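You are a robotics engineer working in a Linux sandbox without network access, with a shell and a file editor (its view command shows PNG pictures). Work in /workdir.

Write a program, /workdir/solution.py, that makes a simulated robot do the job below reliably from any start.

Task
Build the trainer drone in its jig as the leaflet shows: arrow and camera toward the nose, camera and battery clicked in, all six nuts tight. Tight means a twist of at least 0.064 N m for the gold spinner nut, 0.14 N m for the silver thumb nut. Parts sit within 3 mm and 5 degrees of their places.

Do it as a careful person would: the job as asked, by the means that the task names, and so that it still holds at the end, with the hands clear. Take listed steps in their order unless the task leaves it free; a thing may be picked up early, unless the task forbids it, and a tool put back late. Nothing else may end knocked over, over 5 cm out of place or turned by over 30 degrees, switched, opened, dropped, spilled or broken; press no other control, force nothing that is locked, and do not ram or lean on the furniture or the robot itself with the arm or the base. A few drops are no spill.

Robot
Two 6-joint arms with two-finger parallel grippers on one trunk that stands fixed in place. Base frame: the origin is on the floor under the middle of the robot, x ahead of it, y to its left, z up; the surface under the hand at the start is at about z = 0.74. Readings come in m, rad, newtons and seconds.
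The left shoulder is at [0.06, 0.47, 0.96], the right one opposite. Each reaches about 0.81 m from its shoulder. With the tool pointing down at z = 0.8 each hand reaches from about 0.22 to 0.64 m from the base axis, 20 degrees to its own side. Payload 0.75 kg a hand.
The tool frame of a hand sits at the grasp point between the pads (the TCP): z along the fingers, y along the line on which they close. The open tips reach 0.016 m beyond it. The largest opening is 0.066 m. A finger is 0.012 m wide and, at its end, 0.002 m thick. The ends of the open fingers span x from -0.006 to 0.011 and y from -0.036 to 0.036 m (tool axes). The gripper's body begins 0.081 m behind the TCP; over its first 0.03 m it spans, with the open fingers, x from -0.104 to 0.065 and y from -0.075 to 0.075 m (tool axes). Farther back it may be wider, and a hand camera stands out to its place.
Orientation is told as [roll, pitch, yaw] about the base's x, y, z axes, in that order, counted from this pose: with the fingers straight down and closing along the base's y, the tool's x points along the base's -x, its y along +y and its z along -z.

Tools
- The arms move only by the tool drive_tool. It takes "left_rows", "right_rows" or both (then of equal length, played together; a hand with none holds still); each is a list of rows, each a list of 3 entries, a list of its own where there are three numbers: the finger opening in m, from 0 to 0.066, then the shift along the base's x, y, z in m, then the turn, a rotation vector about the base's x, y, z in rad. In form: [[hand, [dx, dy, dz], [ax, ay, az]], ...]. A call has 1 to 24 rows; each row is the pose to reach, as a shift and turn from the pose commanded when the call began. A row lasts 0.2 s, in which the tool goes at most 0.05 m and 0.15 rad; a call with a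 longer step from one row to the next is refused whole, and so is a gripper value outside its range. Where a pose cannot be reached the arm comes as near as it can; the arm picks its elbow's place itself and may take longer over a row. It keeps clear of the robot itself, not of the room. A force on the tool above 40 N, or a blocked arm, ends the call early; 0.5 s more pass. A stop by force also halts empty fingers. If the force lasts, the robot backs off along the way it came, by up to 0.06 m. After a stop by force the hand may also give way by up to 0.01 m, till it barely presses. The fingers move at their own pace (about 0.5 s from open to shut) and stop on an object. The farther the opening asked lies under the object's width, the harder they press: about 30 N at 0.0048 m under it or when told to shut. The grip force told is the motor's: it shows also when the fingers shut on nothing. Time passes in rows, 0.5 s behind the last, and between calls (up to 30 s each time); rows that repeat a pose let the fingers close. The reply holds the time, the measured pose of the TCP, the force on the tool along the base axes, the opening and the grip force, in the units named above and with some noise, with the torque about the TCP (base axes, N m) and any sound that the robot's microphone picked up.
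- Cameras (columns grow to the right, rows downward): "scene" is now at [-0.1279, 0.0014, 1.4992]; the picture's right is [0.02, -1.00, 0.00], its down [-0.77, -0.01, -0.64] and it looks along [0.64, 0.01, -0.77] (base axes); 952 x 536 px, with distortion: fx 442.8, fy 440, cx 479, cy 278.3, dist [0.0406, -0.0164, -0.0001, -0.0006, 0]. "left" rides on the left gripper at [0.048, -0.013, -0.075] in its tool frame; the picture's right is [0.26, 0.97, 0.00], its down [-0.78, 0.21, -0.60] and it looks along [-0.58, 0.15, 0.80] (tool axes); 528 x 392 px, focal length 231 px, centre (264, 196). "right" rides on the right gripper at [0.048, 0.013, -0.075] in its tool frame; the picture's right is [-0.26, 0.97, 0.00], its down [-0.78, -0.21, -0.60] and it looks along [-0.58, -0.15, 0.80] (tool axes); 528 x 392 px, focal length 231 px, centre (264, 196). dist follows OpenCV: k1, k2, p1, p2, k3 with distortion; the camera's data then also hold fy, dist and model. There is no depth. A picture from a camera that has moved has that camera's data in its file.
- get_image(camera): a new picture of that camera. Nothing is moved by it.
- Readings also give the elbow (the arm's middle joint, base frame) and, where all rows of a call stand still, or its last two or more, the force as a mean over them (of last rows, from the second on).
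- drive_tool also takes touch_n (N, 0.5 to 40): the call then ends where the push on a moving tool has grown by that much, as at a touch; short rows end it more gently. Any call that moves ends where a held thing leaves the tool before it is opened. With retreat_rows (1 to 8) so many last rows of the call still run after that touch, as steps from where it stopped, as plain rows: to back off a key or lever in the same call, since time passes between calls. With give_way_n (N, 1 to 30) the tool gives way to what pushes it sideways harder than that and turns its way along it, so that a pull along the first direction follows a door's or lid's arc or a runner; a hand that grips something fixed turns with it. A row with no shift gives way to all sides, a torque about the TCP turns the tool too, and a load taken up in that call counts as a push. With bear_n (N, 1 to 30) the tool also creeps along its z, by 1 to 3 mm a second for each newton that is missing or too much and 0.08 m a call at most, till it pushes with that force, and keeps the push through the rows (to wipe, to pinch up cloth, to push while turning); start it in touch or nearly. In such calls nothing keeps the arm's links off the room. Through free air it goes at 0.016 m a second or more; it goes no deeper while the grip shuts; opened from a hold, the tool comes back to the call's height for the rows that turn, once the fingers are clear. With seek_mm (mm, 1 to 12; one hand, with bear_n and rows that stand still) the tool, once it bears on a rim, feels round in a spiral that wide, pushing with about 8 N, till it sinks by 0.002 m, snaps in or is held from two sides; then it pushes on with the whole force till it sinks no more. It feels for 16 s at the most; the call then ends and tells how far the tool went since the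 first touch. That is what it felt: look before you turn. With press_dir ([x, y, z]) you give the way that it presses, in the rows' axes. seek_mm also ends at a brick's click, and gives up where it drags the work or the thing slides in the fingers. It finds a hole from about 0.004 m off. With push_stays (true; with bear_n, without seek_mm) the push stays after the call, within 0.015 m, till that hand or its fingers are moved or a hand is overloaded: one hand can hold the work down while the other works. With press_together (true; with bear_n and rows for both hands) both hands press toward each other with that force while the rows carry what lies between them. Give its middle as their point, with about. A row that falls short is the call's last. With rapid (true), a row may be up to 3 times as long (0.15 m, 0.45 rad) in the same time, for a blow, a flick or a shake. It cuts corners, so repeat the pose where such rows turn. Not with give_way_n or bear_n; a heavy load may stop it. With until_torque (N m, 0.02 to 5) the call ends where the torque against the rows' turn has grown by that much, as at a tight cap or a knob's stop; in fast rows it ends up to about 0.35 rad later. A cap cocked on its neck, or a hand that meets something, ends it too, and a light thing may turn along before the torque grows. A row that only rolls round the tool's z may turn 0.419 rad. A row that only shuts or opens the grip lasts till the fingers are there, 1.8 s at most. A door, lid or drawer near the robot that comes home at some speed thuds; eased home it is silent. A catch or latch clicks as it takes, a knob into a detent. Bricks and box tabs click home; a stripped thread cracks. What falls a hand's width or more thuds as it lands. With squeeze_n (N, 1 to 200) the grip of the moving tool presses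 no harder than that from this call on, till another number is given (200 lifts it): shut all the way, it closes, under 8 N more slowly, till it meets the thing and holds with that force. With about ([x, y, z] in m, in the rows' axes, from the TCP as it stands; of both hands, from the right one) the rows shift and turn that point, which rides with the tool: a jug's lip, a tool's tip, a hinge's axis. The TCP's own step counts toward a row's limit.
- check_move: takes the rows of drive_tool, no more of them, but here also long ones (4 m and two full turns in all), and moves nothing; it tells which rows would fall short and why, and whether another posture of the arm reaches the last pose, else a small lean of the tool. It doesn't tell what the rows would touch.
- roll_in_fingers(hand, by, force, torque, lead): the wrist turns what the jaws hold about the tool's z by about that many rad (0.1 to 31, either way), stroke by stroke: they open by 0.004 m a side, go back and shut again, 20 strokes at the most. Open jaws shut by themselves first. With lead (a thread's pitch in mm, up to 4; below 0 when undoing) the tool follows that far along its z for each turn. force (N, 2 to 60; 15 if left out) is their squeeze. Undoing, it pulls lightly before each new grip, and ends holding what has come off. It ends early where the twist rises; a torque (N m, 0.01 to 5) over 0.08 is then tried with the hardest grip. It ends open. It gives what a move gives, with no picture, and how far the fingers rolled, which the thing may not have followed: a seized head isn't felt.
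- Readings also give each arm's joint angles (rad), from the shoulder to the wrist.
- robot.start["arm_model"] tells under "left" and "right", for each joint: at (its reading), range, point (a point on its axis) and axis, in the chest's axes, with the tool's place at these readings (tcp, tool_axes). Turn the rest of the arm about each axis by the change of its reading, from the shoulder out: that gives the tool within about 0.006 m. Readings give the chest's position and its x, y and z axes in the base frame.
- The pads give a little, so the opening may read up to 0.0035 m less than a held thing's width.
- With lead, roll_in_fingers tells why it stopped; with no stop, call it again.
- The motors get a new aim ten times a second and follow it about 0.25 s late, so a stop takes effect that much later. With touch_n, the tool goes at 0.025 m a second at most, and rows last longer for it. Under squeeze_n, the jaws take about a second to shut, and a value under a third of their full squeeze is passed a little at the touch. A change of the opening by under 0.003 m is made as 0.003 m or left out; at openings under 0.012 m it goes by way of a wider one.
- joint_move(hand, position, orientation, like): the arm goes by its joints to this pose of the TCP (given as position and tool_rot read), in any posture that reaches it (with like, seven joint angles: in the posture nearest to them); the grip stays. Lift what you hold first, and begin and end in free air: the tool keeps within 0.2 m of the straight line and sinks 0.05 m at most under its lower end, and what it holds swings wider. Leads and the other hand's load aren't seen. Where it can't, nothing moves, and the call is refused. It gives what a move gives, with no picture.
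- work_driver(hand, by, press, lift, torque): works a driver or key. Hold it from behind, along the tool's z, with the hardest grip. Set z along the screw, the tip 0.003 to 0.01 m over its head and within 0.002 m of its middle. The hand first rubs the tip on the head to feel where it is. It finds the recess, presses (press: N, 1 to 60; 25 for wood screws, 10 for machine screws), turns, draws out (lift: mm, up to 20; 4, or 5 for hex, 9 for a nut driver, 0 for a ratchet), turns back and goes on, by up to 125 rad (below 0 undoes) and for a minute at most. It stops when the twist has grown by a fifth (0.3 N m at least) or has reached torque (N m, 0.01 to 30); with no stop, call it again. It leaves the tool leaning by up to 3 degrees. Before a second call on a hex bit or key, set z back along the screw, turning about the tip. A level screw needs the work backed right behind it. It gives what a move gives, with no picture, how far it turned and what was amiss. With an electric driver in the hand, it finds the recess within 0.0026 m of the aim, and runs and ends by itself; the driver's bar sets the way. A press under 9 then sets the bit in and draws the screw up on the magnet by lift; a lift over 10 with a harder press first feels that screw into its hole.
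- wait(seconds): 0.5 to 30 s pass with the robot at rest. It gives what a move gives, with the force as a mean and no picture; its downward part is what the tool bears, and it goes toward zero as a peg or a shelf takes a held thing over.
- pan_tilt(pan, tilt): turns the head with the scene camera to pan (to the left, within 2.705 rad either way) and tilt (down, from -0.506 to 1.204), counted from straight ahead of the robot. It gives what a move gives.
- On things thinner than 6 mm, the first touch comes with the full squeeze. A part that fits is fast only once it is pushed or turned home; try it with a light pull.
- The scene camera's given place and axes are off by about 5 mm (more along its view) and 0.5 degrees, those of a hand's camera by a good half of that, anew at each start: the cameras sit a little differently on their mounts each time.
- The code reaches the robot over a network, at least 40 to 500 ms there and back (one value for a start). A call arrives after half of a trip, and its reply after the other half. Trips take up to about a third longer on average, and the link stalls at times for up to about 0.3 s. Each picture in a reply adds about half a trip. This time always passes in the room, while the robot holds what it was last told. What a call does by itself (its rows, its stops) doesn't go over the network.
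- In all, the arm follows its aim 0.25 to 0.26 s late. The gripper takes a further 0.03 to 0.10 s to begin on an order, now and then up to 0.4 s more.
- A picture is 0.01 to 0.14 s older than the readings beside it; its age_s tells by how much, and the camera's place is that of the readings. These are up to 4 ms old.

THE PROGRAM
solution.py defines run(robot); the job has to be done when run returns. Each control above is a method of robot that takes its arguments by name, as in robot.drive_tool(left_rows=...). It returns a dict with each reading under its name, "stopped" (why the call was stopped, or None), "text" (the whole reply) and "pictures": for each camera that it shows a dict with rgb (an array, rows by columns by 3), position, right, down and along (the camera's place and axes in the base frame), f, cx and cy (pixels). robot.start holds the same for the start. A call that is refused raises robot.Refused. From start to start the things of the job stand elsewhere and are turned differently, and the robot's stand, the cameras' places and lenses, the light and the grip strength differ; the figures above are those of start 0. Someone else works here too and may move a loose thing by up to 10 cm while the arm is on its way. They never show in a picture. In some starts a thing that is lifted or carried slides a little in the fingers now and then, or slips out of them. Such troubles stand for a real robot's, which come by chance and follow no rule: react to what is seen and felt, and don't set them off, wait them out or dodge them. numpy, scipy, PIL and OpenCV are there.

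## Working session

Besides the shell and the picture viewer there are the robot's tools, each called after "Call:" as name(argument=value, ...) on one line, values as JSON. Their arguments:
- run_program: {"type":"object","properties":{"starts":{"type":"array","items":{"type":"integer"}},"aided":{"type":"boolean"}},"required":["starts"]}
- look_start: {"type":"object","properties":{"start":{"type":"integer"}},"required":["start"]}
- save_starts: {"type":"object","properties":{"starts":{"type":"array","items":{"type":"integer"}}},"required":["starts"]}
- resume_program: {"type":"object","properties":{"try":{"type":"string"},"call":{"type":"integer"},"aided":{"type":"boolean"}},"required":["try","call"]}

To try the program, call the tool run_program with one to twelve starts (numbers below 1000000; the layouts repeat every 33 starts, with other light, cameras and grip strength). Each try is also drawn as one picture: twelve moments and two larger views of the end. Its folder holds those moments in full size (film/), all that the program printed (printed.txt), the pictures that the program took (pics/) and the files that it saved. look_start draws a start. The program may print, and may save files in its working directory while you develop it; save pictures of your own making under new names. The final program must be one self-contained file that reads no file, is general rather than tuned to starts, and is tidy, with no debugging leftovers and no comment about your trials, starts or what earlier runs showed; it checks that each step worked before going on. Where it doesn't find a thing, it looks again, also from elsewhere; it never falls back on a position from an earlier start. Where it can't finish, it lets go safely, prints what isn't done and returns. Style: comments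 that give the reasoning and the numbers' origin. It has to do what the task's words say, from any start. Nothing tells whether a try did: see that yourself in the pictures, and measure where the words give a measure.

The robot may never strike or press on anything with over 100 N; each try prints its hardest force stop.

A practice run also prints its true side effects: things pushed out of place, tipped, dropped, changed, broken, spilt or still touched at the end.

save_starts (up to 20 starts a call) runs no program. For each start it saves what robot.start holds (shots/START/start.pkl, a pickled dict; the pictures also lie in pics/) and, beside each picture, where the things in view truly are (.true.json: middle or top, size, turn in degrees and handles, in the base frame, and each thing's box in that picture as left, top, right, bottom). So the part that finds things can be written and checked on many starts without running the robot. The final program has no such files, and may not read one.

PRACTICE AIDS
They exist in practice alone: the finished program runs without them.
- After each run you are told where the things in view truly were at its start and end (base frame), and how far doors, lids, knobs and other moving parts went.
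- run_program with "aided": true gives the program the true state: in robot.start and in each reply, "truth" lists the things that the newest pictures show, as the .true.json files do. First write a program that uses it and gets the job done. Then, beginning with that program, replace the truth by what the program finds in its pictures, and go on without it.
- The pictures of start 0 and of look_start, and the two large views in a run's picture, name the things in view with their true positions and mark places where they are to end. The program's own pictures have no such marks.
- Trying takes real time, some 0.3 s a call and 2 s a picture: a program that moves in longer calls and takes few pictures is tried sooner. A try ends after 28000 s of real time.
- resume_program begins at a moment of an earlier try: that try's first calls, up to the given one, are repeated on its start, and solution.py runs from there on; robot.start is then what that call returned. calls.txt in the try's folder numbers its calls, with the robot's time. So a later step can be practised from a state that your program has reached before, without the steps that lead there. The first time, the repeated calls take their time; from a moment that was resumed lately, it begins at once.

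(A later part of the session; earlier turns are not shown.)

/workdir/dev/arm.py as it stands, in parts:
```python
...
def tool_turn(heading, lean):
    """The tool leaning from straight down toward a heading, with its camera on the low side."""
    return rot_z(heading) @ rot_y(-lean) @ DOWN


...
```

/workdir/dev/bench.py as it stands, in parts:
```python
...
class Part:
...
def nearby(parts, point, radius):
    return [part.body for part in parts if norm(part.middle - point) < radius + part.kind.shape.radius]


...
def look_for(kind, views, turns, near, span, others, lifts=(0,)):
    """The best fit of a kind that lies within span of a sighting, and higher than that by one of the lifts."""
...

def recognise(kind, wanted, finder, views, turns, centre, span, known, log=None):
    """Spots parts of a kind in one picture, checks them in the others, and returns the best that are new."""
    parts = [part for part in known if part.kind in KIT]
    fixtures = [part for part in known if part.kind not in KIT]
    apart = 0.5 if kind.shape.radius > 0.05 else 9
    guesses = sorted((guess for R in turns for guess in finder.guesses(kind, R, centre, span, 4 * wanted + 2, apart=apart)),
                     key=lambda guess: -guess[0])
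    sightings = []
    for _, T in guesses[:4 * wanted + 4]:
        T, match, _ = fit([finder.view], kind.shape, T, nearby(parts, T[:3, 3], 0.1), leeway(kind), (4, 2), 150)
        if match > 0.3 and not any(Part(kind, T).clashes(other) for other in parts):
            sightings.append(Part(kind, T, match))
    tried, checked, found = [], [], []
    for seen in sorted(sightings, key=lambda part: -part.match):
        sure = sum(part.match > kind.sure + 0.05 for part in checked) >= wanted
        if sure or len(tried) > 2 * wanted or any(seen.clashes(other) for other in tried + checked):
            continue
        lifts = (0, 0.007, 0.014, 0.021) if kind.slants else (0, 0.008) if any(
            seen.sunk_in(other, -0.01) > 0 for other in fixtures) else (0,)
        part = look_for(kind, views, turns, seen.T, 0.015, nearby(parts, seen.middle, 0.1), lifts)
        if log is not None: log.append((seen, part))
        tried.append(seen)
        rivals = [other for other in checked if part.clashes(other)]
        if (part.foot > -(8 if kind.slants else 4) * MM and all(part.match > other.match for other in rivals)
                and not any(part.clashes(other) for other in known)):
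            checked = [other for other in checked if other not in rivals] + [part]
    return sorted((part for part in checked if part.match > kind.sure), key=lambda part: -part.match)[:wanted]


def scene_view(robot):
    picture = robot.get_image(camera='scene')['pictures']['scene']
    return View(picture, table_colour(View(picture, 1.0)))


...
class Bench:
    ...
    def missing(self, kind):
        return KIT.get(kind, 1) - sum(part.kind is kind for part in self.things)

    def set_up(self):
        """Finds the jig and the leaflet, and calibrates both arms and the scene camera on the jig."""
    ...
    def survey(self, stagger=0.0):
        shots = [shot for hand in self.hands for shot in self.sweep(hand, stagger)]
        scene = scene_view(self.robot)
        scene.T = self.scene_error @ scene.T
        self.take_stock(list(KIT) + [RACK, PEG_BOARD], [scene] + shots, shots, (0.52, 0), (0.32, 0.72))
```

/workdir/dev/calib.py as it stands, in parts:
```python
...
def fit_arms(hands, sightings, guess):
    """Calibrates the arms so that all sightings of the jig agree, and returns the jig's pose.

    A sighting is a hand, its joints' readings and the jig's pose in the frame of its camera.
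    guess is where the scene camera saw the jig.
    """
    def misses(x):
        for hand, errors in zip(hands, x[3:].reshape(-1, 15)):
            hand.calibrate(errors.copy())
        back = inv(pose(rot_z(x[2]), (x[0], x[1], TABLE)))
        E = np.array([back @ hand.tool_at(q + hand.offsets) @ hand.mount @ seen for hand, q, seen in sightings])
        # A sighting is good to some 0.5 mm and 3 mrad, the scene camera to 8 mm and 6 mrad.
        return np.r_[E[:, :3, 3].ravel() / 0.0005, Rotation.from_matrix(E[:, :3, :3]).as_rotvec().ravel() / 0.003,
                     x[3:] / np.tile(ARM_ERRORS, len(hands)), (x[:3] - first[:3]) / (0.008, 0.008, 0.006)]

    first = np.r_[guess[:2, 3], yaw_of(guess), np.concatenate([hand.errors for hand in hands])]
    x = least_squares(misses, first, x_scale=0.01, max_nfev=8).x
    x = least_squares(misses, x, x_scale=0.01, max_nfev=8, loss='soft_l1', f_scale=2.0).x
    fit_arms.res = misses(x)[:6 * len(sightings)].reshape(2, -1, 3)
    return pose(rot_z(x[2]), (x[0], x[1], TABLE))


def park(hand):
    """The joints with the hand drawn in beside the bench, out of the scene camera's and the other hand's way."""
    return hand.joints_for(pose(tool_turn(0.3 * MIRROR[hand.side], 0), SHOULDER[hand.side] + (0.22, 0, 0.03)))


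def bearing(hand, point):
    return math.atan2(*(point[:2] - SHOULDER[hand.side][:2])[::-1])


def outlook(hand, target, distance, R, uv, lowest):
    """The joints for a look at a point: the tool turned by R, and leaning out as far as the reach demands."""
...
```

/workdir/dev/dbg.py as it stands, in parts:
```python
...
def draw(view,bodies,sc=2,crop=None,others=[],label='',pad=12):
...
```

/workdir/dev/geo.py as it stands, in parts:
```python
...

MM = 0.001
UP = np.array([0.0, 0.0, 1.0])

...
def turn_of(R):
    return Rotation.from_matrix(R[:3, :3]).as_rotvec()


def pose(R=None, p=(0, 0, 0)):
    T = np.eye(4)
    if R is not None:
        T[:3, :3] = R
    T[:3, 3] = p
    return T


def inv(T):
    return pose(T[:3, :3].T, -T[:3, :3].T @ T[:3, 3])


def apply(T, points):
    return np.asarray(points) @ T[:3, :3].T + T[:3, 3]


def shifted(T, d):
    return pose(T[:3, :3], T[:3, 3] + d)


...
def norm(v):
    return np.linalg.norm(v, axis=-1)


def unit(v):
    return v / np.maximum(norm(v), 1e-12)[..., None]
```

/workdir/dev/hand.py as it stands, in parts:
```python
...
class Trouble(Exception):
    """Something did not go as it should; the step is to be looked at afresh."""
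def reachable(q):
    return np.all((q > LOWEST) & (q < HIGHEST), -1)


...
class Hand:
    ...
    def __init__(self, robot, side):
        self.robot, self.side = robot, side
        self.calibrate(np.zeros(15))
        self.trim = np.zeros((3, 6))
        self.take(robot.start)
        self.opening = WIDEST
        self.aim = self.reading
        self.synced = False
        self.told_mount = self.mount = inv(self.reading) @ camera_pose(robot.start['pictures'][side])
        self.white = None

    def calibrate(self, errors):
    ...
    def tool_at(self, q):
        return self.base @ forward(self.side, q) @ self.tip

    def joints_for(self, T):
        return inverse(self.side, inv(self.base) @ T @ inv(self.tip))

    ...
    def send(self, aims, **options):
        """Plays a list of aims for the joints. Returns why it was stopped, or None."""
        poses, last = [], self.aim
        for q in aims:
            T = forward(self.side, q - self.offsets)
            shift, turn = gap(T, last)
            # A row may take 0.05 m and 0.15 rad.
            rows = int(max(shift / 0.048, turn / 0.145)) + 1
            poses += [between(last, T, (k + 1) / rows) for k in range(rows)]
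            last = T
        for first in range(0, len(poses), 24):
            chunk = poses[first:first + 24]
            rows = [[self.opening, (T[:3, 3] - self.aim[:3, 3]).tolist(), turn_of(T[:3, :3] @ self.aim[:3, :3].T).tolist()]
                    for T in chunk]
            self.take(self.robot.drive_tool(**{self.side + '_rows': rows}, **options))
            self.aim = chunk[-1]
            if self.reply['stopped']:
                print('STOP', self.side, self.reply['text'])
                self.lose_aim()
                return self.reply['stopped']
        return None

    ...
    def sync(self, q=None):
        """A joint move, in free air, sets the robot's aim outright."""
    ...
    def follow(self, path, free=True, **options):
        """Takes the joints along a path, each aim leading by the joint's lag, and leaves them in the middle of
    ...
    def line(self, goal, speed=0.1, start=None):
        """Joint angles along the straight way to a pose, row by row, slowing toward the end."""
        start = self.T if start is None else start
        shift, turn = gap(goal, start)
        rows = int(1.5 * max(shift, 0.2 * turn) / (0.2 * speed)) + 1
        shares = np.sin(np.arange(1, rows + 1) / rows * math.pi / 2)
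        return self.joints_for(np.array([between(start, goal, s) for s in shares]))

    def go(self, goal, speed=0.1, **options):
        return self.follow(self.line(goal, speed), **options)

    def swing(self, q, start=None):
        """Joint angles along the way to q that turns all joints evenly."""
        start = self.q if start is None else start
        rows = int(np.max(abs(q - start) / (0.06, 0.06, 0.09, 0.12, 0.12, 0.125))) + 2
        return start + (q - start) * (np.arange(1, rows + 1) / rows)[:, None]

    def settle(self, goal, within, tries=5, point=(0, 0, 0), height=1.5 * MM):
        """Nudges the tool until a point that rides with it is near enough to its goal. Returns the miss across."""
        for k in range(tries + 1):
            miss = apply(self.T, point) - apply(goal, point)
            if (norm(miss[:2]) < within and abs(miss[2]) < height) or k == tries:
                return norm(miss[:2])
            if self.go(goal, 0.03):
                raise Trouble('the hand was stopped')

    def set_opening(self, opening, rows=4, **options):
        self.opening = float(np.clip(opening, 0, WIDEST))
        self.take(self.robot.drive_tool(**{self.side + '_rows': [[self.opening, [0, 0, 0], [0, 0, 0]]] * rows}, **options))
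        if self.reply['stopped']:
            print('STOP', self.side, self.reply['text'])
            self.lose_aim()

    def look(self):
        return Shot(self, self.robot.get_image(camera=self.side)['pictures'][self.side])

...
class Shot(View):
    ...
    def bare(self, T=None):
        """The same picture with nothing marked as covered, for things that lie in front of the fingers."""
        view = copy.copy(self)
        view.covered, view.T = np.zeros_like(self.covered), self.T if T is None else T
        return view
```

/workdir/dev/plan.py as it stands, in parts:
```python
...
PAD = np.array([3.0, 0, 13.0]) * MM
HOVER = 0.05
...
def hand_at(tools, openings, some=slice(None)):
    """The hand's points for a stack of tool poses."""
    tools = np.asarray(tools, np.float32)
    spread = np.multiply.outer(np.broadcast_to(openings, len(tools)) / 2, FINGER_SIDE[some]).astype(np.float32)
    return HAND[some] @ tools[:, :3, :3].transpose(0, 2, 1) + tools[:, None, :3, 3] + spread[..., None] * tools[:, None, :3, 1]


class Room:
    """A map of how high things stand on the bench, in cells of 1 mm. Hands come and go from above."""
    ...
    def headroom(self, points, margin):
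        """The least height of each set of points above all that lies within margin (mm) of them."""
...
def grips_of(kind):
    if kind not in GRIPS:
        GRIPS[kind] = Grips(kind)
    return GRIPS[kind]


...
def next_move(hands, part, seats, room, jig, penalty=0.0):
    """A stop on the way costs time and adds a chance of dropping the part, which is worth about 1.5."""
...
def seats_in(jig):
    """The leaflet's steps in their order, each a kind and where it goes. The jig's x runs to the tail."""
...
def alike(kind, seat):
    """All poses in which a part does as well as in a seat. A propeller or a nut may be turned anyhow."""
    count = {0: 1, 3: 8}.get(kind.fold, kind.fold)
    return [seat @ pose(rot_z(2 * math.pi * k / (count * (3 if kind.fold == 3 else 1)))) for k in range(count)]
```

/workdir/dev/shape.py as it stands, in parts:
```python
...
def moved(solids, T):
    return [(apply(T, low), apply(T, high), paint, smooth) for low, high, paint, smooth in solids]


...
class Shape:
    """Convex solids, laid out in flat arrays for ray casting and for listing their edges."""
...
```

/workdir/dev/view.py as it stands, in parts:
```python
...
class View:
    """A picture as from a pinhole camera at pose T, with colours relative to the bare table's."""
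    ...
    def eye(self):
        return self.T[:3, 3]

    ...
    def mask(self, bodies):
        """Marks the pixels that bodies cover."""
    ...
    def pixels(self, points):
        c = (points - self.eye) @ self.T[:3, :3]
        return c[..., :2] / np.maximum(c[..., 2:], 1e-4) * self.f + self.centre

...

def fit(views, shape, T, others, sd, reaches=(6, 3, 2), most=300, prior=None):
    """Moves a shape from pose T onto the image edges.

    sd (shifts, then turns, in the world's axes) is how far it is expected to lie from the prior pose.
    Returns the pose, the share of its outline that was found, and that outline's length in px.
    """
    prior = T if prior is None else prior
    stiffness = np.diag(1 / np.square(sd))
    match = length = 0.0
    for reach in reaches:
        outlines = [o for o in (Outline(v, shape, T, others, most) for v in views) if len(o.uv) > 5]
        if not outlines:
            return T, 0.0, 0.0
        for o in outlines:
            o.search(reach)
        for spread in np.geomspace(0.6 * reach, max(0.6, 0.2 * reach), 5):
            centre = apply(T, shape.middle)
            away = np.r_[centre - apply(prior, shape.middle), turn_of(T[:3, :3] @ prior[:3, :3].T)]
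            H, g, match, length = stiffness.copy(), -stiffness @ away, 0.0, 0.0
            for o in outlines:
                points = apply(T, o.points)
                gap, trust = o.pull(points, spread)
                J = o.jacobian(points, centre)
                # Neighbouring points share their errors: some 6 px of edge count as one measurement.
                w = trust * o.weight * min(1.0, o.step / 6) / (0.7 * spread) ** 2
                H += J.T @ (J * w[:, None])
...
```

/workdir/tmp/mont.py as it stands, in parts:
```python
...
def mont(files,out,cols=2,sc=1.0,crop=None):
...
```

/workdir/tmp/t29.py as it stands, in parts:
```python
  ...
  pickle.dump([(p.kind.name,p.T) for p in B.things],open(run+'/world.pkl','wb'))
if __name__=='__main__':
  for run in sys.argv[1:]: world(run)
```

```bash
cd /workdir; python - <<'E'
import re
s=open('dev/view.py').read()
s=s.replace('''def fit(views, shape, T, others, sd, reaches=(6, 3, 2), most=300, prior=None):''','''def fit(views, shape, T, others, sd, reaches=(6, 3, 2), most=300, prior=None, pivot=None):''')
s=s.replace('''    sd (shifts, then turns, in the world's axes) is how far it is expected to lie from the prior pose.
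''','''    sd (shifts, then turns about the pivot, in the world's axes) is how far it may lie from the prior pose.
''')
s=s.replace('''    prior = T if prior is None else prior
''','''    prior, pivot = T if prior is None else prior, shape.middle if pivot is None else pivot
''')
s=s.replace('''            centre = apply(T, shape.middle)
            away = np.r_[centre - apply(prior, shape.middle), turn_of''','''            centre = apply(T, pivot)
            away = np.r_[centre - apply(prior, pivot), turn_of''')
open('dev/view.py','w').write(s)
s=open('dev/hand.py').read()
s=s.replace("                print('STOP', self.side, self.reply['text'])\n","").replace("            print('STOP', self.side, self.reply['text'])\n","")
s=s.replace("        self.white = None\n","        self.white = self.load = None\n")
open('dev/hand.py','w').write(s)
s=open('dev/calib.py').read()
s=s.replace("    fit_arms.res = misses(x)[:6 * len(sightings)].reshape(2, -1, 3)\n","")
open('dev/calib.py','w').write(s)
s=open('dev/bench.py').read()
s=s.replace(", known, log=None):",", known):").replace("        if log is not None: log.append((seen, part))\n","")
open('dev/bench.py','w').write(s)
s=open('dev/geo.py').read()
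s=s.replace("MM = 0.001\n","from dlog import log, note, mark, show  #D\nMM = 0.001\n")
open('dev/geo.py','w').write(s)
E
cat > dev/dlog.py <<'E'
"""development only: logging, overlay pictures, checkpoints"""
import numpy as np,pickle,sys,time,math
class S: calls=0;n=0;on=False;truth={};clock=0;pics=True;stop=None
def show(T):
    from geo import turn_of
    return '['+' '.join(f'{x*1e3:.1f}' for x in T[:3,3])+' | '+' '.join(f'{math.degrees(x):.1f}' for x in turn_of(T))+']'
def log(*a):
    if S.on: print(f'{S.calls:4d}',*[f'{x:.2f}' if isinstance(x,float) else np.round(x,3) if isinstance(x,np.ndarray) else x for x in a],flush=True)
def note(tag,view,bodies,others=[]):
    if not(S.on and S.pics): return
    S.n+=1;import copy
    v=dict(rgb=view.rgb,white=view.white,T=view.T,f=view.f,centre=view.centre,size=view.size)
    import os;os.makedirs('notes',exist_ok=True)
    from parts import KIT,JIG,RACK,PEG_BOARD,LEAFLET
    names={id(k.shape):k.name for k in list(KIT)+[JIG,RACK,PEG_BOARD,LEAFLET]}
    enc=lambda L:[(names.get(id(s)) or s.solids,T) for s,T in L]
    pickle.dump((v,enc(bodies),enc(others)),open(f'notes/{S.calls:04d}_{S.n:04d}_{tag.replace(" ","-")}.pkl','wb'))
class P(pickle.Pickler):
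    def persistent_id(s,o):
        if type(o).__name__=='Kind': return ('kind',o.name)
        if type(o).__name__=='Proxy': return ('robot',0)
class U(pickle.Unpickler):
    def persistent_load(s,p):
        from parts import KIT,JIG,RACK,PEG_BOARD,LEAFLET
        return s.robot if p[0]=='robot' else {k.name:k for k in list(KIT)+[JIG,RACK,PEG_BOARD,LEAFLET]}[p[1]]
class Done(BaseException): pass
def mark(b,tag):
    if not S.on: return
    import os;os.makedirs('marks',exist_ok=True)
    P(open(f'marks/{S.calls}.pkl','wb')).dump(b);log('MARK',tag,f'clock {S.clock:.0f} cpu {time.process_time():.0f}')
    if S.stop and S.stop(b,tag): raise Done
def restore(path,robot):
    u=U(open(path,'rb'));u.robot=robot;S.calls=int(path.split('/')[-1][:-4]);return u.load()
class Proxy:
    def __init__(s,r): s.r=r;s.start=r.start;s.Refused=r.Refused;s.f=open('replies.txt','w')
    def __getattr__(s,name):
        def call(**k):
            S.calls+=1
            try: o=getattr(s.r,name)(**k)
            except s.r.Refused as e: log('REFUSED',name,e);raise
            S.clock=o.get('clock',S.clock)
            if o.get('truth'): S.truth=o['truth']
            if name!='get_image': s.f.write(f'--- {S.calls} {name} { {a:b for a,b in k.items() if "rows" not in a} }\n{o["text"]}\n');s.f.flush()
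            if o.get('stopped'): log('STOP',name,o['stopped'])
            for l in o['text'].split('\n'):
                if 'sound' in l or 'heard' in l: log('SOUND',l)
            return o
        return call
E
cat > tmp/nv.py <<'E'
"""nv.py run cols size(auto crop px or scale) patterns... -> tmp/m.png"""
import sys;sys.path.insert(0,'/workdir/dev')
from dbg import *;from parts import *
K={k.name:k.shape for k in list(KIT)+[JIG,RACK,PEG_BOARD,LEAFLET]}
def loadnote(f):
    d,B,O=pickle.load(open(f,'rb'));v=View.__new__(View);v.__dict__.update(d);v.covered=np.zeros(v.rgb.shape[:2],np.uint8)
    dec=lambda L:[(K[s] if isinstance(s,str) else Shape(s),T) for s,T in L]
    return v,dec(B),dec(O)
if __name__=='__main__':
    run=glob.glob(f'/workdir/runs/{sys.argv[1]}*')[0];sc=float(sys.argv[3]);ims=[]
    for pat in sys.argv[4:]:
        if '-' in pat and pat.replace('-','').isdigit():
            a,b=map(int,pat.split('-'));F=[f for f in sorted(glob.glob(run+'/notes/*')) if a<=int(f.split('/')[-1][:4])<=b]
        else: F=sorted(glob.glob(f'{run}/notes/*{pat}*'))
        for f in F:
            v,B,O=loadnote(f);n=f.split('/')[-1][:-4];crop=None
            if sc>20 and B:
                uv=v.pixels(apply(B[0][1],np.vstack([B[0][0].a,B[0][0].b])));c=np.r_[np.maximum(uv.min(0)-30,0),np.minimum(uv.max(0)+30,v.size)].astype(int)
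                if min(c[2]-c[0],c[3]-c[1])>10: crop=c
            ims.append(draw(v,B,sc,crop,O,n[:4]+n[9:]))
    mont(ims,'/workdir/tmp/m.png',int(sys.argv[2]));print(len(ims))
E
cat > dev/work.py <<'E'
from plan import *
#--


def raised(hand, T, level):
    """The joints with the tool lifted to a level, and drawn in as far as the reach demands."""
    inward = unit((SHOULDER[hand.side] - T[:3, 3]) * (1, 1, 0))
    for pull in np.arange(0, 0.15, 0.01) if level > T[2, 3] else ():
        q = hand.joints_for(shifted(T, UP * (level - T[2, 3]) + pull * inward))
        if reachable(q):
            return q
    return hand.joints_for(T)


def clearance(hand, room, path):
    """How high the hand and its load pass over things along a path of joint angles."""
    tools = np.array([hand.tool_at(q) for q in path])
    points = hand_at(tools, max(hand.width, hand.opening))
    if hand.load:
        shape = hand.load.kind.shape
        load = apply(hand.load.T, np.vstack([shape.a, (shape.a + shape.b) / 2, shape.core]))
        points = np.hstack([points, load @ tools[:, :3, :3].transpose(0, 2, 1) + tools[:, None, :3, 3]])
    return room.headroom(points, 10).min()


def route(hand, room, goal):
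    """A way to a pose: straight up, across at the lowest level that clears all by 25 mm, and straight down."""
    start, best, path = hand.T, -np.inf, None
    for level in TABLE + np.arange(0.05, 0.34, 0.02):
        up, over = raised(hand, start, level), raised(hand, goal, level)
        across = hand.swing(over, up)
        free = clearance(hand, room, np.vstack([up, across]))
        if free > best:
            best, path = free, [hand.line(hand.tool_at(up), 0.15), across, hand.line(goal, 0.15, hand.tool_at(over))]
        if free > 0.025:
            break
    return np.vstack(path)


class Worker(Bench):
    """Carries parts about the bench."""

    def room(self, but=None):
        return Room([part.body for part in self.things if part is not but])

    def travel(self, hand, goal):
        for other in self.hands:
            if other is not hand and np.abs(other.q - park(other)).max() > 0.1:
                other.follow(route(other, self.room(), other.tool_at(park(other))))
        if not hand.synced:
            hand.go(hand.tool_at(raised(hand, hand.T, TABLE + 0.14)))
            hand.sync()
        if hand.follow(route(hand, self.room(), goal)):
            raise Trouble('the hand was stopped on its way')

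    def overlook(self, hand, point, distance, headings=(0.5, -0.5)):
        """Pictures of a point from above, from its two sides."""
        room, shots = self.room(), []
        for heading in headings:
            for d in distance + np.arange(0, 0.16, 0.02):
                q = outlook(hand, point, d, tool_turn(bearing(hand, point) + heading, 0), (264 + 150 * heading, 80), TABLE)
                if q is not None and clearance(hand, room, [q]) > 0.025:
                    self.travel(hand, hand.tool_at(q))
                    shots.append(hand.look())
                    break
        return shots

    def refit(self, part, shots, sd):
        others = nearby([other for other in self.things if other is not part], part.middle, 0.08)
        T, match, length = fit(shots, part.kind.shape, part.T, others, sd, (4, 3, 2))
        log('refit', part.kind.name, show(pose(T[:3, :3] @ part.T[:3, :3].T, T[:3, 3] - part.T[:3, 3])), match, length)  #D
        note('refit ' + part.kind.name, shots[-1], [(part.kind.shape, T)], others)  #D
        return T, match

    def inspect(self, hand, part):
        """Looks closely at a loose part and returns the pictures."""
        kind = part.kind
        hand.opening = WIDEST
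        shots = self.overlook(hand, part.middle, max(0.15, 2.5 * kind.shape.radius))
        others = nearby([other for other in self.things if other is not part], part.middle, 0.08)
        seen = look_for(kind, shots, [part.T[:3, :3]], part.T, 0.01, others, (0, 0.004))
        log('inspect', kind.name, show(pose(seen.T[:3, :3] @ part.T[:3, :3].T, seen.T[:3, 3] - part.T[:3, 3])), seen.match, seen.foot * 1e3)  #D
        for shot in shots: note('inspect ' + kind.name, shot, [seen.body], others)  #D
        if seen.match < kind.sure - 0.1:
            raise Trouble(f'the {kind.name} is no longer where it was')
        part.T = seen.T
        return shots

    def take(self, hand, part, grip):
        kind, grips = part.kind, grips_of(part.kind)
        hold, width = grips.T[grip], grips.width[grip]
        near = [1.5 * MM, 1.5 * MM, MM, 0.015, 0.015, 0.04]
        hand.opening = min(WIDEST, width + 0.03)
        self.travel(hand, shifted(part.T @ hold, HOVER * UP))
        shots = [hand.look()]
        T, match = self.refit(part, shots, near)
        if match < kind.sure - 0.2:
            raise Trouble(f'the {kind.name} is no longer where it was')
        part.T = T
        room = self.room(part)
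        hand.opening = min(WIDEST, width + next((spare for spare in (0.018, 0.013) if room.headroom(
            hand_at([part.T @ hold], width + spare), 3)[0] > -0.5 * MM), 0.008))
        hand.go(shifted(part.T @ hold, 0.02 * UP))
        hand.settle(shifted(part.T @ hold, 0.02 * UP), MM, 2, PAD)
        hand.go(part.T @ hold, 0.05, free=False)
        shots.append(hand.look())
        part.T, match = self.refit(part, shots, near)
        hand.settle(part.T @ hold, MM, 2, PAD, MM)
        log('grasp miss', show(inv(part.T @ hold) @ hand.T))  #D
        held = inv(hand.T) @ part.T
        hand.set_opening(0, 5)
        log('closed', hand.width * 1e3, 'of', width * 1e3, show(inv(part.T @ hold) @ hand.T))  #D
        # The fingers draw the part to the middle between them.
        held[1, 3] -= apply(held, grips.centre[grip])[1]
        self.loose.remove(part)
        hand.load = Part(kind, held)
        hand.go(shifted(hand.T, HOVER * UP), 0.06, free=False)
        self.weigh_up(hand, hand.look(), 2.0)

    def weigh_up(self, hand, shot, doubt=1.0):
        """Measures how the load lies in the fingers. It turns most easily about the line on which they close."""
        load, view = hand.load, shot.bare(hand.mount)
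        sd = doubt * np.array([0.7 * MM, 0.3 * MM, 0.7 * MM, 0.02, 0.04, 0.02])
        T, match, length = fit([view], load.kind.shape, load.T, [(shot.fingers, np.eye(4))], sd,
                               (8, 5, 3, 2) if doubt > 1 else (4, 3, 2), pivot=apply(inv(load.T), PAD))
        log('in hand', show(pose(T[:3, :3] @ load.T[:3, :3].T, apply(T @ inv(load.T), PAD) - PAD)), match, length, hand.width * 1e3)  #D
        note('held ' + load.kind.name, view, [(load.kind.shape, T)], [(shot.fingers, np.eye(4))])  #D
        load.T, load.match = T, match
E
cat > dev/build.py <<'E'
from work import *
#--
# For each kind: the part that it is located by, and how far above its seat it first meets pins or walls (mm).
FITS = {BOTTOM: (JIG, 6), RED_ARM: (BOTTOM, 4.5), GREY_ARM: (BOTTOM, 4.5), CLAMP_PLATE: (BOTTOM, 46.5), CAMERA: (BOTTOM, 5.5),
        BOARD: (CLAMP_PLATE, 9.5), TRAY: (BOTTOM, 15.5), THUMB_NUT: (BOTTOM, 13), BATTERY: (TRAY, 7.5),
        BLUE_PROP: (None, 16), WHITE_PROP: (None, 16), SPINNER: (None, 9)}


class Builder(Worker):
    def host(self, kind, seat):
        if FITS[kind][0]:
            return next(part for part in self.things if part.kind is FITS[kind][0])
        return min((part for part in self.built if part.kind in (RED_ARM, GREY_ARM)), key=lambda part: norm(part.middle - seat[:3, 3]))

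    def drone(self):
        return Shape([solid for part in self.fixtures[:1] + self.built
                      for solid in moved(part.kind.shape.solids, inv(self.jig) @ part.T)])

    def sight(self, hand, host, error):
        """Looks at the load and at the part that takes it. Returns how that appears shifted from this posture."""
        shot, load = hand.look(), hand.load
        self.weigh_up(hand, shot)
        shot.covered = shot.covered | cv2.dilate(shot.mask([(load.kind.shape, shot.tool @ load.T)]), np.ones((5, 5), np.uint8))
        drone = self.drone()
        T, match, length = fit([shot], drone, error @ self.jig, [], [1.5 * MM] * 3 + [0.006] * 3, (5, 3, 2), 400,
                               pivot=apply(inv(self.jig), shot.tool[:3, 3]))
        error = T @ inv(self.jig)
        others = [(part.kind.shape, error @ part.T) for part in self.fixtures[:1] + self.built if part is not host]
        H, match2, length2 = fit([shot], host.kind.shape, error @ host.T, others, [0.4 * MM] * 2 + [0.1 * MM, 0.001, 0.001, 0.006], (2, 2))
        log('sight', show(pose(error[:3, :3], apply(error, hand.T[:3, 3]) - hand.T[:3, 3])), match, length, 'host', show(inv(error @ host.T) @ H), match2, length2)  #D
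        note('sight', shot, [(load.kind.shape, shot.tool @ load.T), (host.kind.shape, H)], others + [(shot.fingers, shot.tool)])  #D
        return H @ inv(host.T)

    def insert(self, hand, seat):
        load = hand.load
        kind, host, entry = load.kind, self.host(load.kind, seat), FITS[load.kind][1] * MM
        error = np.eye(4)

        def tool(height):
            return shifted(error @ seat, height * UP) @ inv(load.T)

        def state(tag):  #D
            log(tag, show(inv(error @ seat) @ hand.T @ load.T), np.array(hand.reply[hand.side + '_wrist_force']))  #D

        self.travel(hand, tool(entry + 0.025))
        error = self.sight(hand, host, error)
        for attempt in range(3):
            hand.go(tool(entry + 0.004), 0.05)
            error = self.sight(hand, host, error)
            hand.settle(tool(entry + 0.003), 0.4 * MM, 5, load.T[:3, 3])
            state('above')  #D
            hand.go(tool(-0.002), 0.025, free=False)
            state('down')  #D
            error = self.sight(hand, host, error)
            state('seen')  #D
            at = inv(error @ seat) @ hand.T @ load.T
            if at[2, 3] < 0.002:
                break
        self.let_go(hand)
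        part = Part(kind, inv(error) @ hand.T @ load.T)
        hand.go(shifted(hand.T, HOVER * UP), 0.06)
        hand.opening = WIDEST
        shots = self.overlook(hand, part.middle, max(0.15, 2.5 * kind.shape.radius))
        drone, relative = self.drone(), []
        for shot in shots:
            T = fit([shot], drone, self.jig, [part.body], [2 * MM] * 3 + [0.01] * 3, (5, 3, 2), 400)[0]
            shot.T = self.jig @ inv(T) @ shot.T
        part.T, match = self.refit(part, shots, [2 * MM] * 3 + [0.04] * 3)
        log('PLACED', kind.name, show(inv(seat) @ part.T), match)  #D
        self.built.append(part)

    def let_go(self, hand):
        hand.set_opening(hand.width + 0.012, 4)
        hand.load = None

    def set_down(self, hand, goal):
        load = hand.load
        self.travel(hand, shifted(goal, 0.025 * UP) @ inv(load.T))
        self.weigh_up(hand, hand.look())
        hand.go(shifted(goal, -0.003 * UP) @ inv(load.T), 0.04, free=False)
        log('set down', show(inv(goal) @ hand.T @ load.T))  #D
        self.let_go(hand)
        self.loose.append(Part(load.kind, goal))
        hand.go(shifted(hand.T, HOVER * UP), 0.06)
        return self.loose[-1]

    def mount(self, kind, seat):
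        part = min((part for part in self.loose if part.kind is kind), key=lambda part: norm(part.middle - seat[:3, 3]))
        while True:
            hand = min(self.hands, key=lambda hand: norm(part.middle - SHOULDER[hand.side]))
            self.inspect(hand, part)
            move = next_move(self.hands, part, alike(kind, seat), self.room(part), self.jig)
            log('move', kind.name, move.hand.side, move.cost, move.final, show(move.goal))  #D
            if move.hand is not hand:
                self.inspect(move.hand, part)
            self.take(move.hand, part, move.grip)
            mark(self, 'held')  #D
            if move.final:
                return self.insert(move.hand, move.goal)
            part = self.set_down(move.hand, move.goal)

    def build(self):
        for kind, seat in seats_in(self.jig)[len(self.built):]:
            mark(self, 'step')  #D
            self.mount(kind, seat)
E
cat > dev/x3.py <<'E'
from build import *
import dlog,traceback,contextlib,time,os
np.set_printoptions(precision=4,suppress=True,linewidth=200)
def run(robot,resume=None,stop=None,then=None):
    dlog.S.on=True;dlog.S.stop=stop;robot=dlog.Proxy(robot)
    with contextlib.redirect_stdout(open('out.txt','w')):
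        try:
            if resume: b=dlog.restore('/workdir/runs/'+resume,robot)
            else:
                b=Builder(robot);b.set_up();b.survey()
                log('missing',[k.name for k in KIT if b.missing(k)])
            (then or Builder.build)(b)
        except dlog.Done: pass
        except Exception: print(traceback.format_exc())
E
cat > solution.py <<'E'
import sys;sys.path.insert(0,'/workdir/dev')
import x3
def run(robot): x3.run(robot,stop=lambda b,tag:len(b.built)>=3)
E
python -c "import solution"
```

```text
(no output)
```

Call:
run_program(starts=[0])

```text
start 0: the program ran to its end; ended at 447 s after 201 calls; force stops 0; side effects: none; picture: runs/011_start0/film.png
truly, at the start (base frame, m): bottom plate middle [0.665, -0.165, 0.767], turned -176.0 degrees; red motor arm middle [0.364, -0.246, 0.76], turned -1.0 degrees; red motor arm middle [0.363, -0.144, 0.76], turned 82.0 degrees; grey motor arm middle [0.422, -0.346, 0.76], turned 76.0 degrees; grey motor arm middle [0.367, -0.516, 0.76], turned 72.0 degrees; clamp plate middle [0.533, -0.26, 0.765], turned -58.0 degrees; autopilot board middle [0.345, -0.029, 0.748], turned -146.0 degrees; battery plate middle [0.642, -0.459, 0.751], turned -84.0 degrees; white propeller middle [0.454, 0.327, 0.764], turned 0.0 degrees; blue propeller middle [0.586, 0.329, 0.764], turned 0.0 degrees; white propeller middle [0.454, 0.191, 0.764], turned 0.0 degrees; blue propeller middle [0.573, 0.205, 0.75], turned 6.0 degrees; yellow camera middle [0.354, 0.054, 0.751], turned 157.0 degrees; silver thumb nut middle [0.408, 0.092, 0.746], turned 147.0 degrees; silver thumb nut middle [0.523, 0.429, 0.746], turned -35.0 degrees; trainer battery middle [0.323, -0.381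, 0.756], turned 45.0 degrees
truly, at the end (base frame, m): bottom plate middle [0.493, -0.049, 0.791], turned -90.0 degrees; red motor arm middle [0.364, -0.246, 0.76], turned -1.0 degrees; red motor arm middle [0.363, -0.144, 0.76], turned 82.0 degrees; grey motor arm middle [0.559, 0.002, 0.787], turned 43.0 degrees; grey motor arm middle [0.557, -0.102, 0.787], turned -45.0 degrees; clamp plate middle [0.533, -0.26, 0.765], turned -58.0 degrees; autopilot board middle [0.345, -0.029, 0.748], turned -146.0 degrees; battery plate middle [0.642, -0.459, 0.751], turned -84.0 degrees; white propeller middle [0.454, 0.327, 0.764], turned 0.0 degrees; blue propeller middle [0.586, 0.329, 0.764], turned 0.0 degrees; white propeller middle [0.454, 0.191, 0.764], turned 0.0 degrees; blue propeller middle [0.573, 0.205, 0.75], turned 6.0 degrees; yellow camera middle [0.354, 0.054, 0.751], turned 157.0 degrees; silver thumb nut middle [0.408, 0.092, 0.746], turned 147.0 degrees; silver thumb nut middle [0.523, 0.429, 0.746], turned -35.0 degrees; trainer battery middle [0.323, -0.381, 0.756], turned 45.0 degrees
```

```bash
cd /workdir; cat runs/011_start0/out.txt
```

```text
  73 missing []
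  73 MARK step clock 147 cpu 27
  78 inspect bottom plate [-0.9 0.5 2.4 | -0.2 0.9 -0.0] 0.69 -0.68
  78 move bottom plate right 0.60 True [502.0 -49.2 764.0 | 0.0 0.0 -0.5]
  81 refit bottom plate [-1.3 -0.1 -0.9 | 0.7 -0.6 0.3] 0.67 702.05
  86 refit bottom plate [0.2 -0.1 0.1 | -0.2 0.3 0.0] 0.69 1618.84
  86 grasp miss [-0.1 0.2 -0.0 | 0.1 0.6 0.1]
  87 closed 3.90 of 4.80 [-1.0 -0.1 -0.0 | 0.2 0.3 -0.0]
  89 in hand [1.1 0.2 0.2 | 0.1 0.6 0.3] 0.72 1034.13 3.90
  89 MARK held clock 200 cpu 29
  93 in hand [0.0 0.4 -0.6 | 0.6 0.2 0.1] 0.72 1019.33 3.90
  93 sight [-1.1 -0.1 -1.3 | -0.2 0.0 0.0] 0.76 1000.27 host [-0.0 0.0 -0.0 | -0.0 -0.0 0.0] 0.76 990.66
  95 in hand [-0.1 -0.0 -0.0 | -0.0 0.1 -0.1] 0.70 1010.94 3.90
  95 sight [-1.6 -0.2 -1.1 | -0.2 -0.2 -0.0] 0.70 1026.98 host [-0.0 0.0 0.0 | -0.0 -0.0 -0.0] 0.70 1021.16
 100 above [1.1 -0.3 8.1 | -0.1 -0.1 -0.0] [ 7.9  6.4 -3.6]
 101 down [1.5 -0.5 0.4 | -0.1 -0.2 -0.3] [ 3.5  2.  -1.7]
 102 in hand [0.1 0.1 -0.1 | 0.2 -0.0 0.1] 0.69 1024.91 3.90
 102 sight [-0.9 -0.6 -1.0 | -0.0 -0.0 0.1] 0.70 1169.59 host [0.0 0.0 -0.0 | 0.0 0.0 -0.0] 0.70 1158.87
 102 seen [1.0 -0.3 0.5 | -0.4 -0.2 -0.3] [ 3.5  2.  -1.7]
 109 refit bottom plate [-0.5 -0.0 -0.8 | -0.3 -0.2 -0.1] 0.67 1723.28
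 109 PLACED bottom plate [0.4 0.6 -0.1 | -0.5 -0.5 -0.2] 0.67
 109 MARK step clock 244 cpu 30
 113 inspect grey motor arm [-0.1 0.3 -1.7 | 0.9 -0.3 0.1] 0.68 -2.84
 113 move grey motor arm right 1.35 False [300.0 134.7 740.0 | -0.0 -0.0 -90.0]
 115 refit grey motor arm [-0.4 0.1 0.2 | 0.6 0.2 0.2] 0.66 1108.61
 118 refit grey motor arm [-0.1 0.1 0.9 | -0.5 0.1 -0.1] 0.63 2575.61
 120 grasp miss [0.2 -0.1 -0.3 | 0.0 -0.0 0.3]
 121 closed 13.40 of 13.90 [0.4 -0.3 -0.4 | 0.1 0.1 0.3]
 123 in hand [-0.0 0.1 0.6 | 0.1 -0.0 -0.2] 0.59 1248.71 13.40
 123 MARK held clock 273 cpu 31
 126 in hand [-0.0 0.1 -0.7 | 0.3 -0.0 0.2] 0.62 1243.87 13.40
 127 set down [-1.1 1.2 -0.1 | 0.1 0.2 0.0]
 136 inspect grey motor arm [1.8 0.0 0.4 | 0.4 0.2 -0.1] 0.72 -0.62
 136 move grey motor arm left 1.24 True [502.0 -49.2 766.5 | 0.0 0.0 44.5]
 138 refit grey motor arm [-1.0 0.3 -2.7 | -1.0 -1.4 0.3] 0.74 729.03
 143 refit grey motor arm [-0.0 0.1 0.2 | 0.0 0.7 -0.2] 0.71 1546.36
 143 grasp miss [-0.6 -0.2 0.6 | 0.2 -0.6 0.1]
 144 closed 26.60 of 27.00 [-0.5 -0.2 0.5 | 0.3 -0.6 0.2]
 146 in hand [-0.6 -0.1 0.9 | 0.7 0.0 -0.7] 0.74 681.56 26.60
 146 MARK held clock 328 cpu 33
 149 in hand [-0.3 0.1 0.4 | 0.1 -0.1 -0.1] 0.72 720.03 26.60
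 149 sight [-0.8 0.4 -0.5 | 0.3 0.3 0.1] 0.69 1023.42 host [0.1 0.6 -0.1 | -0.0 0.1 -0.0] 0.59 186.32
 151 in hand [-0.5 0.1 0.6 | 0.3 -0.5 -0.4] 0.71 730.83 26.60
 151 sight [-0.9 0.2 -0.4 | 0.4 0.3 0.1] 0.66 1273.35 host [0.0 0.5 -0.1 | 0.0 0.1 -0.1] 0.66 339.16
 156 above [-0.7 1.3 4.3 | 0.3 0.2 0.2] [ 3.9 -2.8 -3.5]
 157 down [-0.6 -1.8 -1.1 | -0.2 0.6 0.5] [ 8.1 -9.  -3.1]
 158 in hand [-0.2 0.1 0.2 | 0.2 -0.5 -0.3] 0.70 726.87 26.60
 158 sight [-1.2 0.5 -1.2 | -0.1 -0.2 0.0] 0.65 1269.87 host [-0.1 0.6 -0.1 | 0.0 0.1 -0.3] 0.58 334.28
 158 seen [-0.8 -2.8 -0.2 | 0.9 0.8 1.1] [ 8.1 -9.  -3.1]
 165 refit grey motor arm [-1.2 2.5 0.1 | -1.7 -1.8 -2.5] 0.59 2250.61
 165 PLACED grey motor arm [0.4 -0.4 -0.3 | -1.6 0.4 -1.4] 0.59
 165 MARK step clock 370 cpu 33
 171 inspect grey motor arm [0.0 -0.5 0.4 | 0.2 0.4 0.1] 0.70 -1.84
 171 move grey motor arm right 0.79 True [502.0 -49.2 766.5 | 0.0 0.0 -45.5]
 173 refit grey motor arm [0.6 0.0 -4.6 | 2.0 -0.1 0.6] 0.71 696.55
 177 refit grey motor arm [0.4 0.1 -0.3 | 0.1 0.2 0.2] 0.68 1451.87
 178 grasp miss [0.2 -0.6 0.5 | -0.0 0.1 -0.1]
 179 closed 26.60 of 27.00 [-0.1 -0.2 0.3 | -0.1 -0.0 0.0]
 181 in hand [-0.0 0.2 -0.7 | 0.1 -0.6 0.6] 0.64 706.40 26.60
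 181 MARK held clock 402 cpu 34
 185 in hand [-0.6 -0.1 0.9 | -0.4 0.6 -0.5] 0.66 717.92 26.60
 185 sight [-1.0 0.2 1.4 | -0.3 -0.6 -0.0] 0.57 2167.04 host [-0.2 -0.0 0.0 | -0.0 0.0 0.2] 0.58 274.43
 187 in hand [-0.1 -0.0 0.2 | 0.1 0.0 -0.2] 0.66 711.38 26.60
 187 sight [-1.2 0.2 1.9 | -0.4 -0.8 -0.0] 0.59 2002.75 host [-0.2 -0.3 -0.0 | -0.0 0.0 0.2] 0.59 348.73
 192 above [-0.3 -1.3 6.8 | -0.0 0.2 0.3] [13.5 11.1 -0.9]
 193 down [0.7 -1.0 -1.9 | -0.2 -0.1 0.1] [-4.6 -3.7 -2.9]
 194 in hand [-0.1 -0.1 0.3 | 0.1 0.0 -0.1] 0.65 706.80 26.60
 194 sight [-0.5 -0.5 0.3 | 0.2 -0.2 -0.1] 0.60 1872.27 host [-0.1 -0.2 -0.0 | -0.0 0.0 0.2] 0.61 363.15
 194 seen [0.2 -1.4 -2.2 | -0.2 -0.9 0.3] [-4.6 -3.7 -2.9]
 201 refit grey motor arm [1.4 0.9 4.2 | 2.2 0.3 -0.6] 0.60 2026.38
 201 PLACED grey motor arm [-0.5 0.6 1.3 | 1.3 1.2 -0.3] 0.60
 201 MARK step clock 447 cpu 35
```

View /workdir/runs/011_start0/film.png

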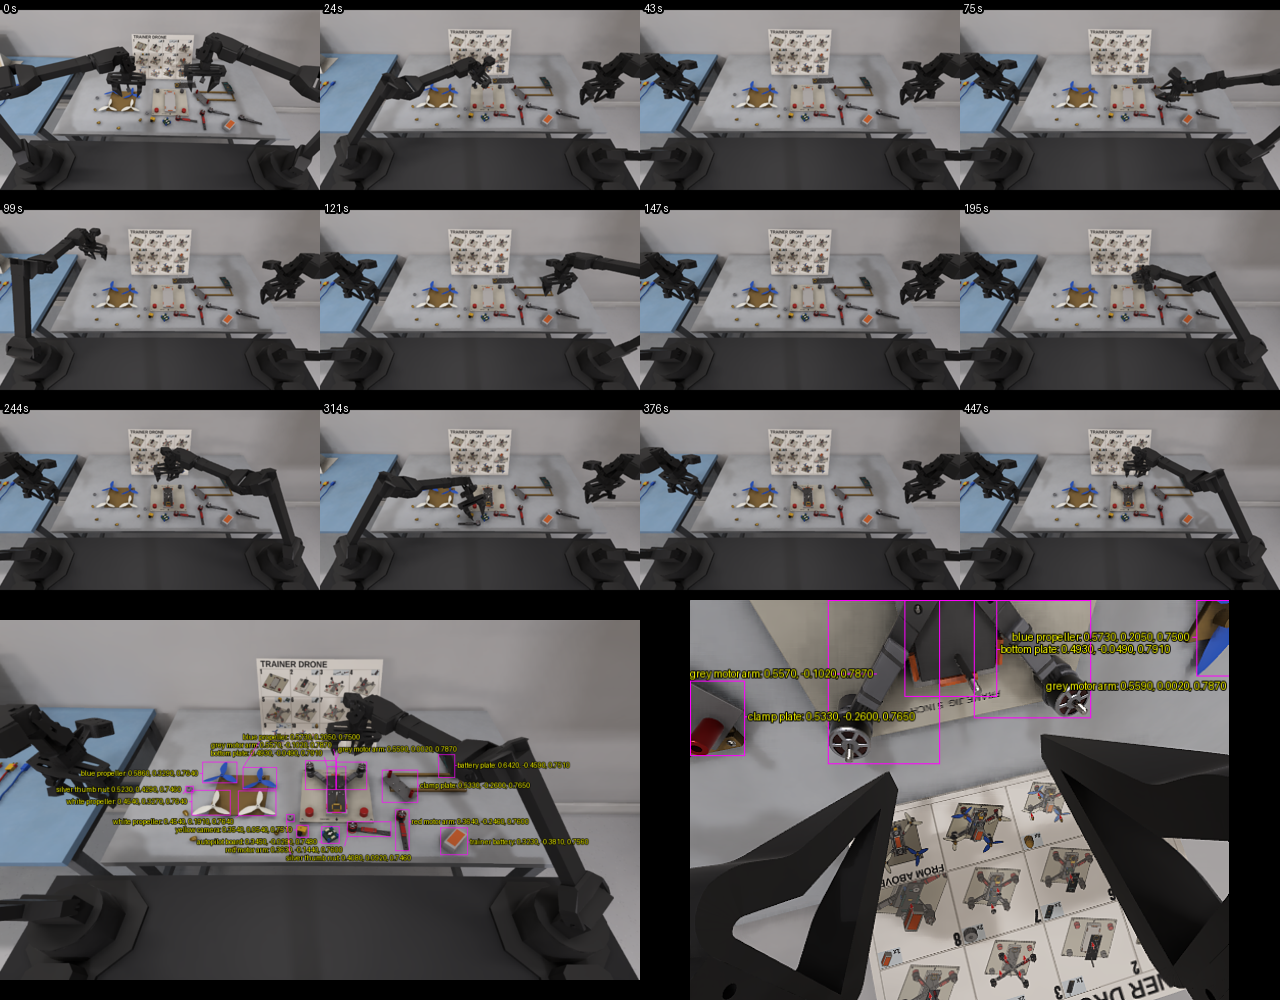

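```bash
cd /workdir; python - <<'E'
s=open('dev/hand.py').read()
s=s.replace("""            if (norm(miss[:2]) < within and""","""            log('  settle', miss * 1e3, (self.q - self.joints_for(goal)) * 1e3)  #D
            if (norm(miss[:2]) < within and""")
open('dev/hand.py','w').write(s)
E
cat > solution.py <<'E'
import sys;sys.path.insert(0,'/workdir/dev')
import x3
def run(robot): x3.run(robot,'011_start0/marks/201.pkl',stop=lambda b,tag:len(b.built)>=6)
E
```

```text
(no output)
```

Call:
resume_program(try="011_start0", call=201)

```text
start 0: the program ran to its end; ended at 595 s after 69 calls; force stops 0; side effects: none; picture: runs/012_start0/film.png
truly, at the start (base frame, m): bottom plate middle [0.665, -0.165, 0.767], turned -176.0 degrees; red motor arm middle [0.364, -0.246, 0.76], turned -1.0 degrees; red motor arm middle [0.363, -0.144, 0.76], turned 82.0 degrees; grey motor arm middle [0.422, -0.346, 0.76], turned 76.0 degrees; grey motor arm middle [0.367, -0.516, 0.76], turned 72.0 degrees; clamp plate middle [0.533, -0.26, 0.765], turned -58.0 degrees; autopilot board middle [0.345, -0.029, 0.748], turned -146.0 degrees; battery plate middle [0.642, -0.459, 0.751], turned -84.0 degrees; white propeller middle [0.454, 0.327, 0.764], turned 0.0 degrees; blue propeller middle [0.586, 0.329, 0.764], turned 0.0 degrees; white propeller middle [0.454, 0.191, 0.764], turned 0.0 degrees; blue propeller middle [0.573, 0.205, 0.75], turned 6.0 degrees; yellow camera middle [0.354, 0.054, 0.751], turned 157.0 degrees; silver thumb nut middle [0.408, 0.092, 0.746], turned 147.0 degrees; silver thumb nut middle [0.523, 0.429, 0.746], turned -35.0 degrees; trainer battery middle [0.323, -0.381, 0.756], turned 45.0 degrees
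truly, at the end (base frame, m): bottom plate middle [0.493, -0.049, 0.791], turned -90.0 degrees; red motor arm middle [0.415, -0.224, 0.76], turned 3.0 degrees; red motor arm middle [0.455, 0.001, 0.79], turned 136.0 degrees; grey motor arm middle [0.559, 0.002, 0.787], turned 43.0 degrees; grey motor arm middle [0.557, -0.102, 0.787], turned -45.0 degrees; clamp plate middle [0.533, -0.26, 0.765], turned -58.0 degrees; autopilot board middle [0.345, -0.029, 0.748], turned -146.0 degrees; battery plate middle [0.642, -0.459, 0.751], turned -84.0 degrees; white propeller middle [0.454, 0.327, 0.764], turned 0.0 degrees; blue propeller middle [0.586, 0.329, 0.764], turned 0.0 degrees; white propeller middle [0.454, 0.191, 0.764], turned 0.0 degrees; blue propeller middle [0.573, 0.205, 0.75], turned 6.0 degrees; yellow camera middle [0.354, 0.054, 0.751], turned 157.0 degrees; silver thumb nut middle [0.408, 0.092, 0.746], turned 147.0 degrees; silver thumb nut middle [0.523, 0.429, 0.746], turned -35.0 degrees; trainer battery middle [0.323, -0.381, 0.756], turned 45.0 degrees
```

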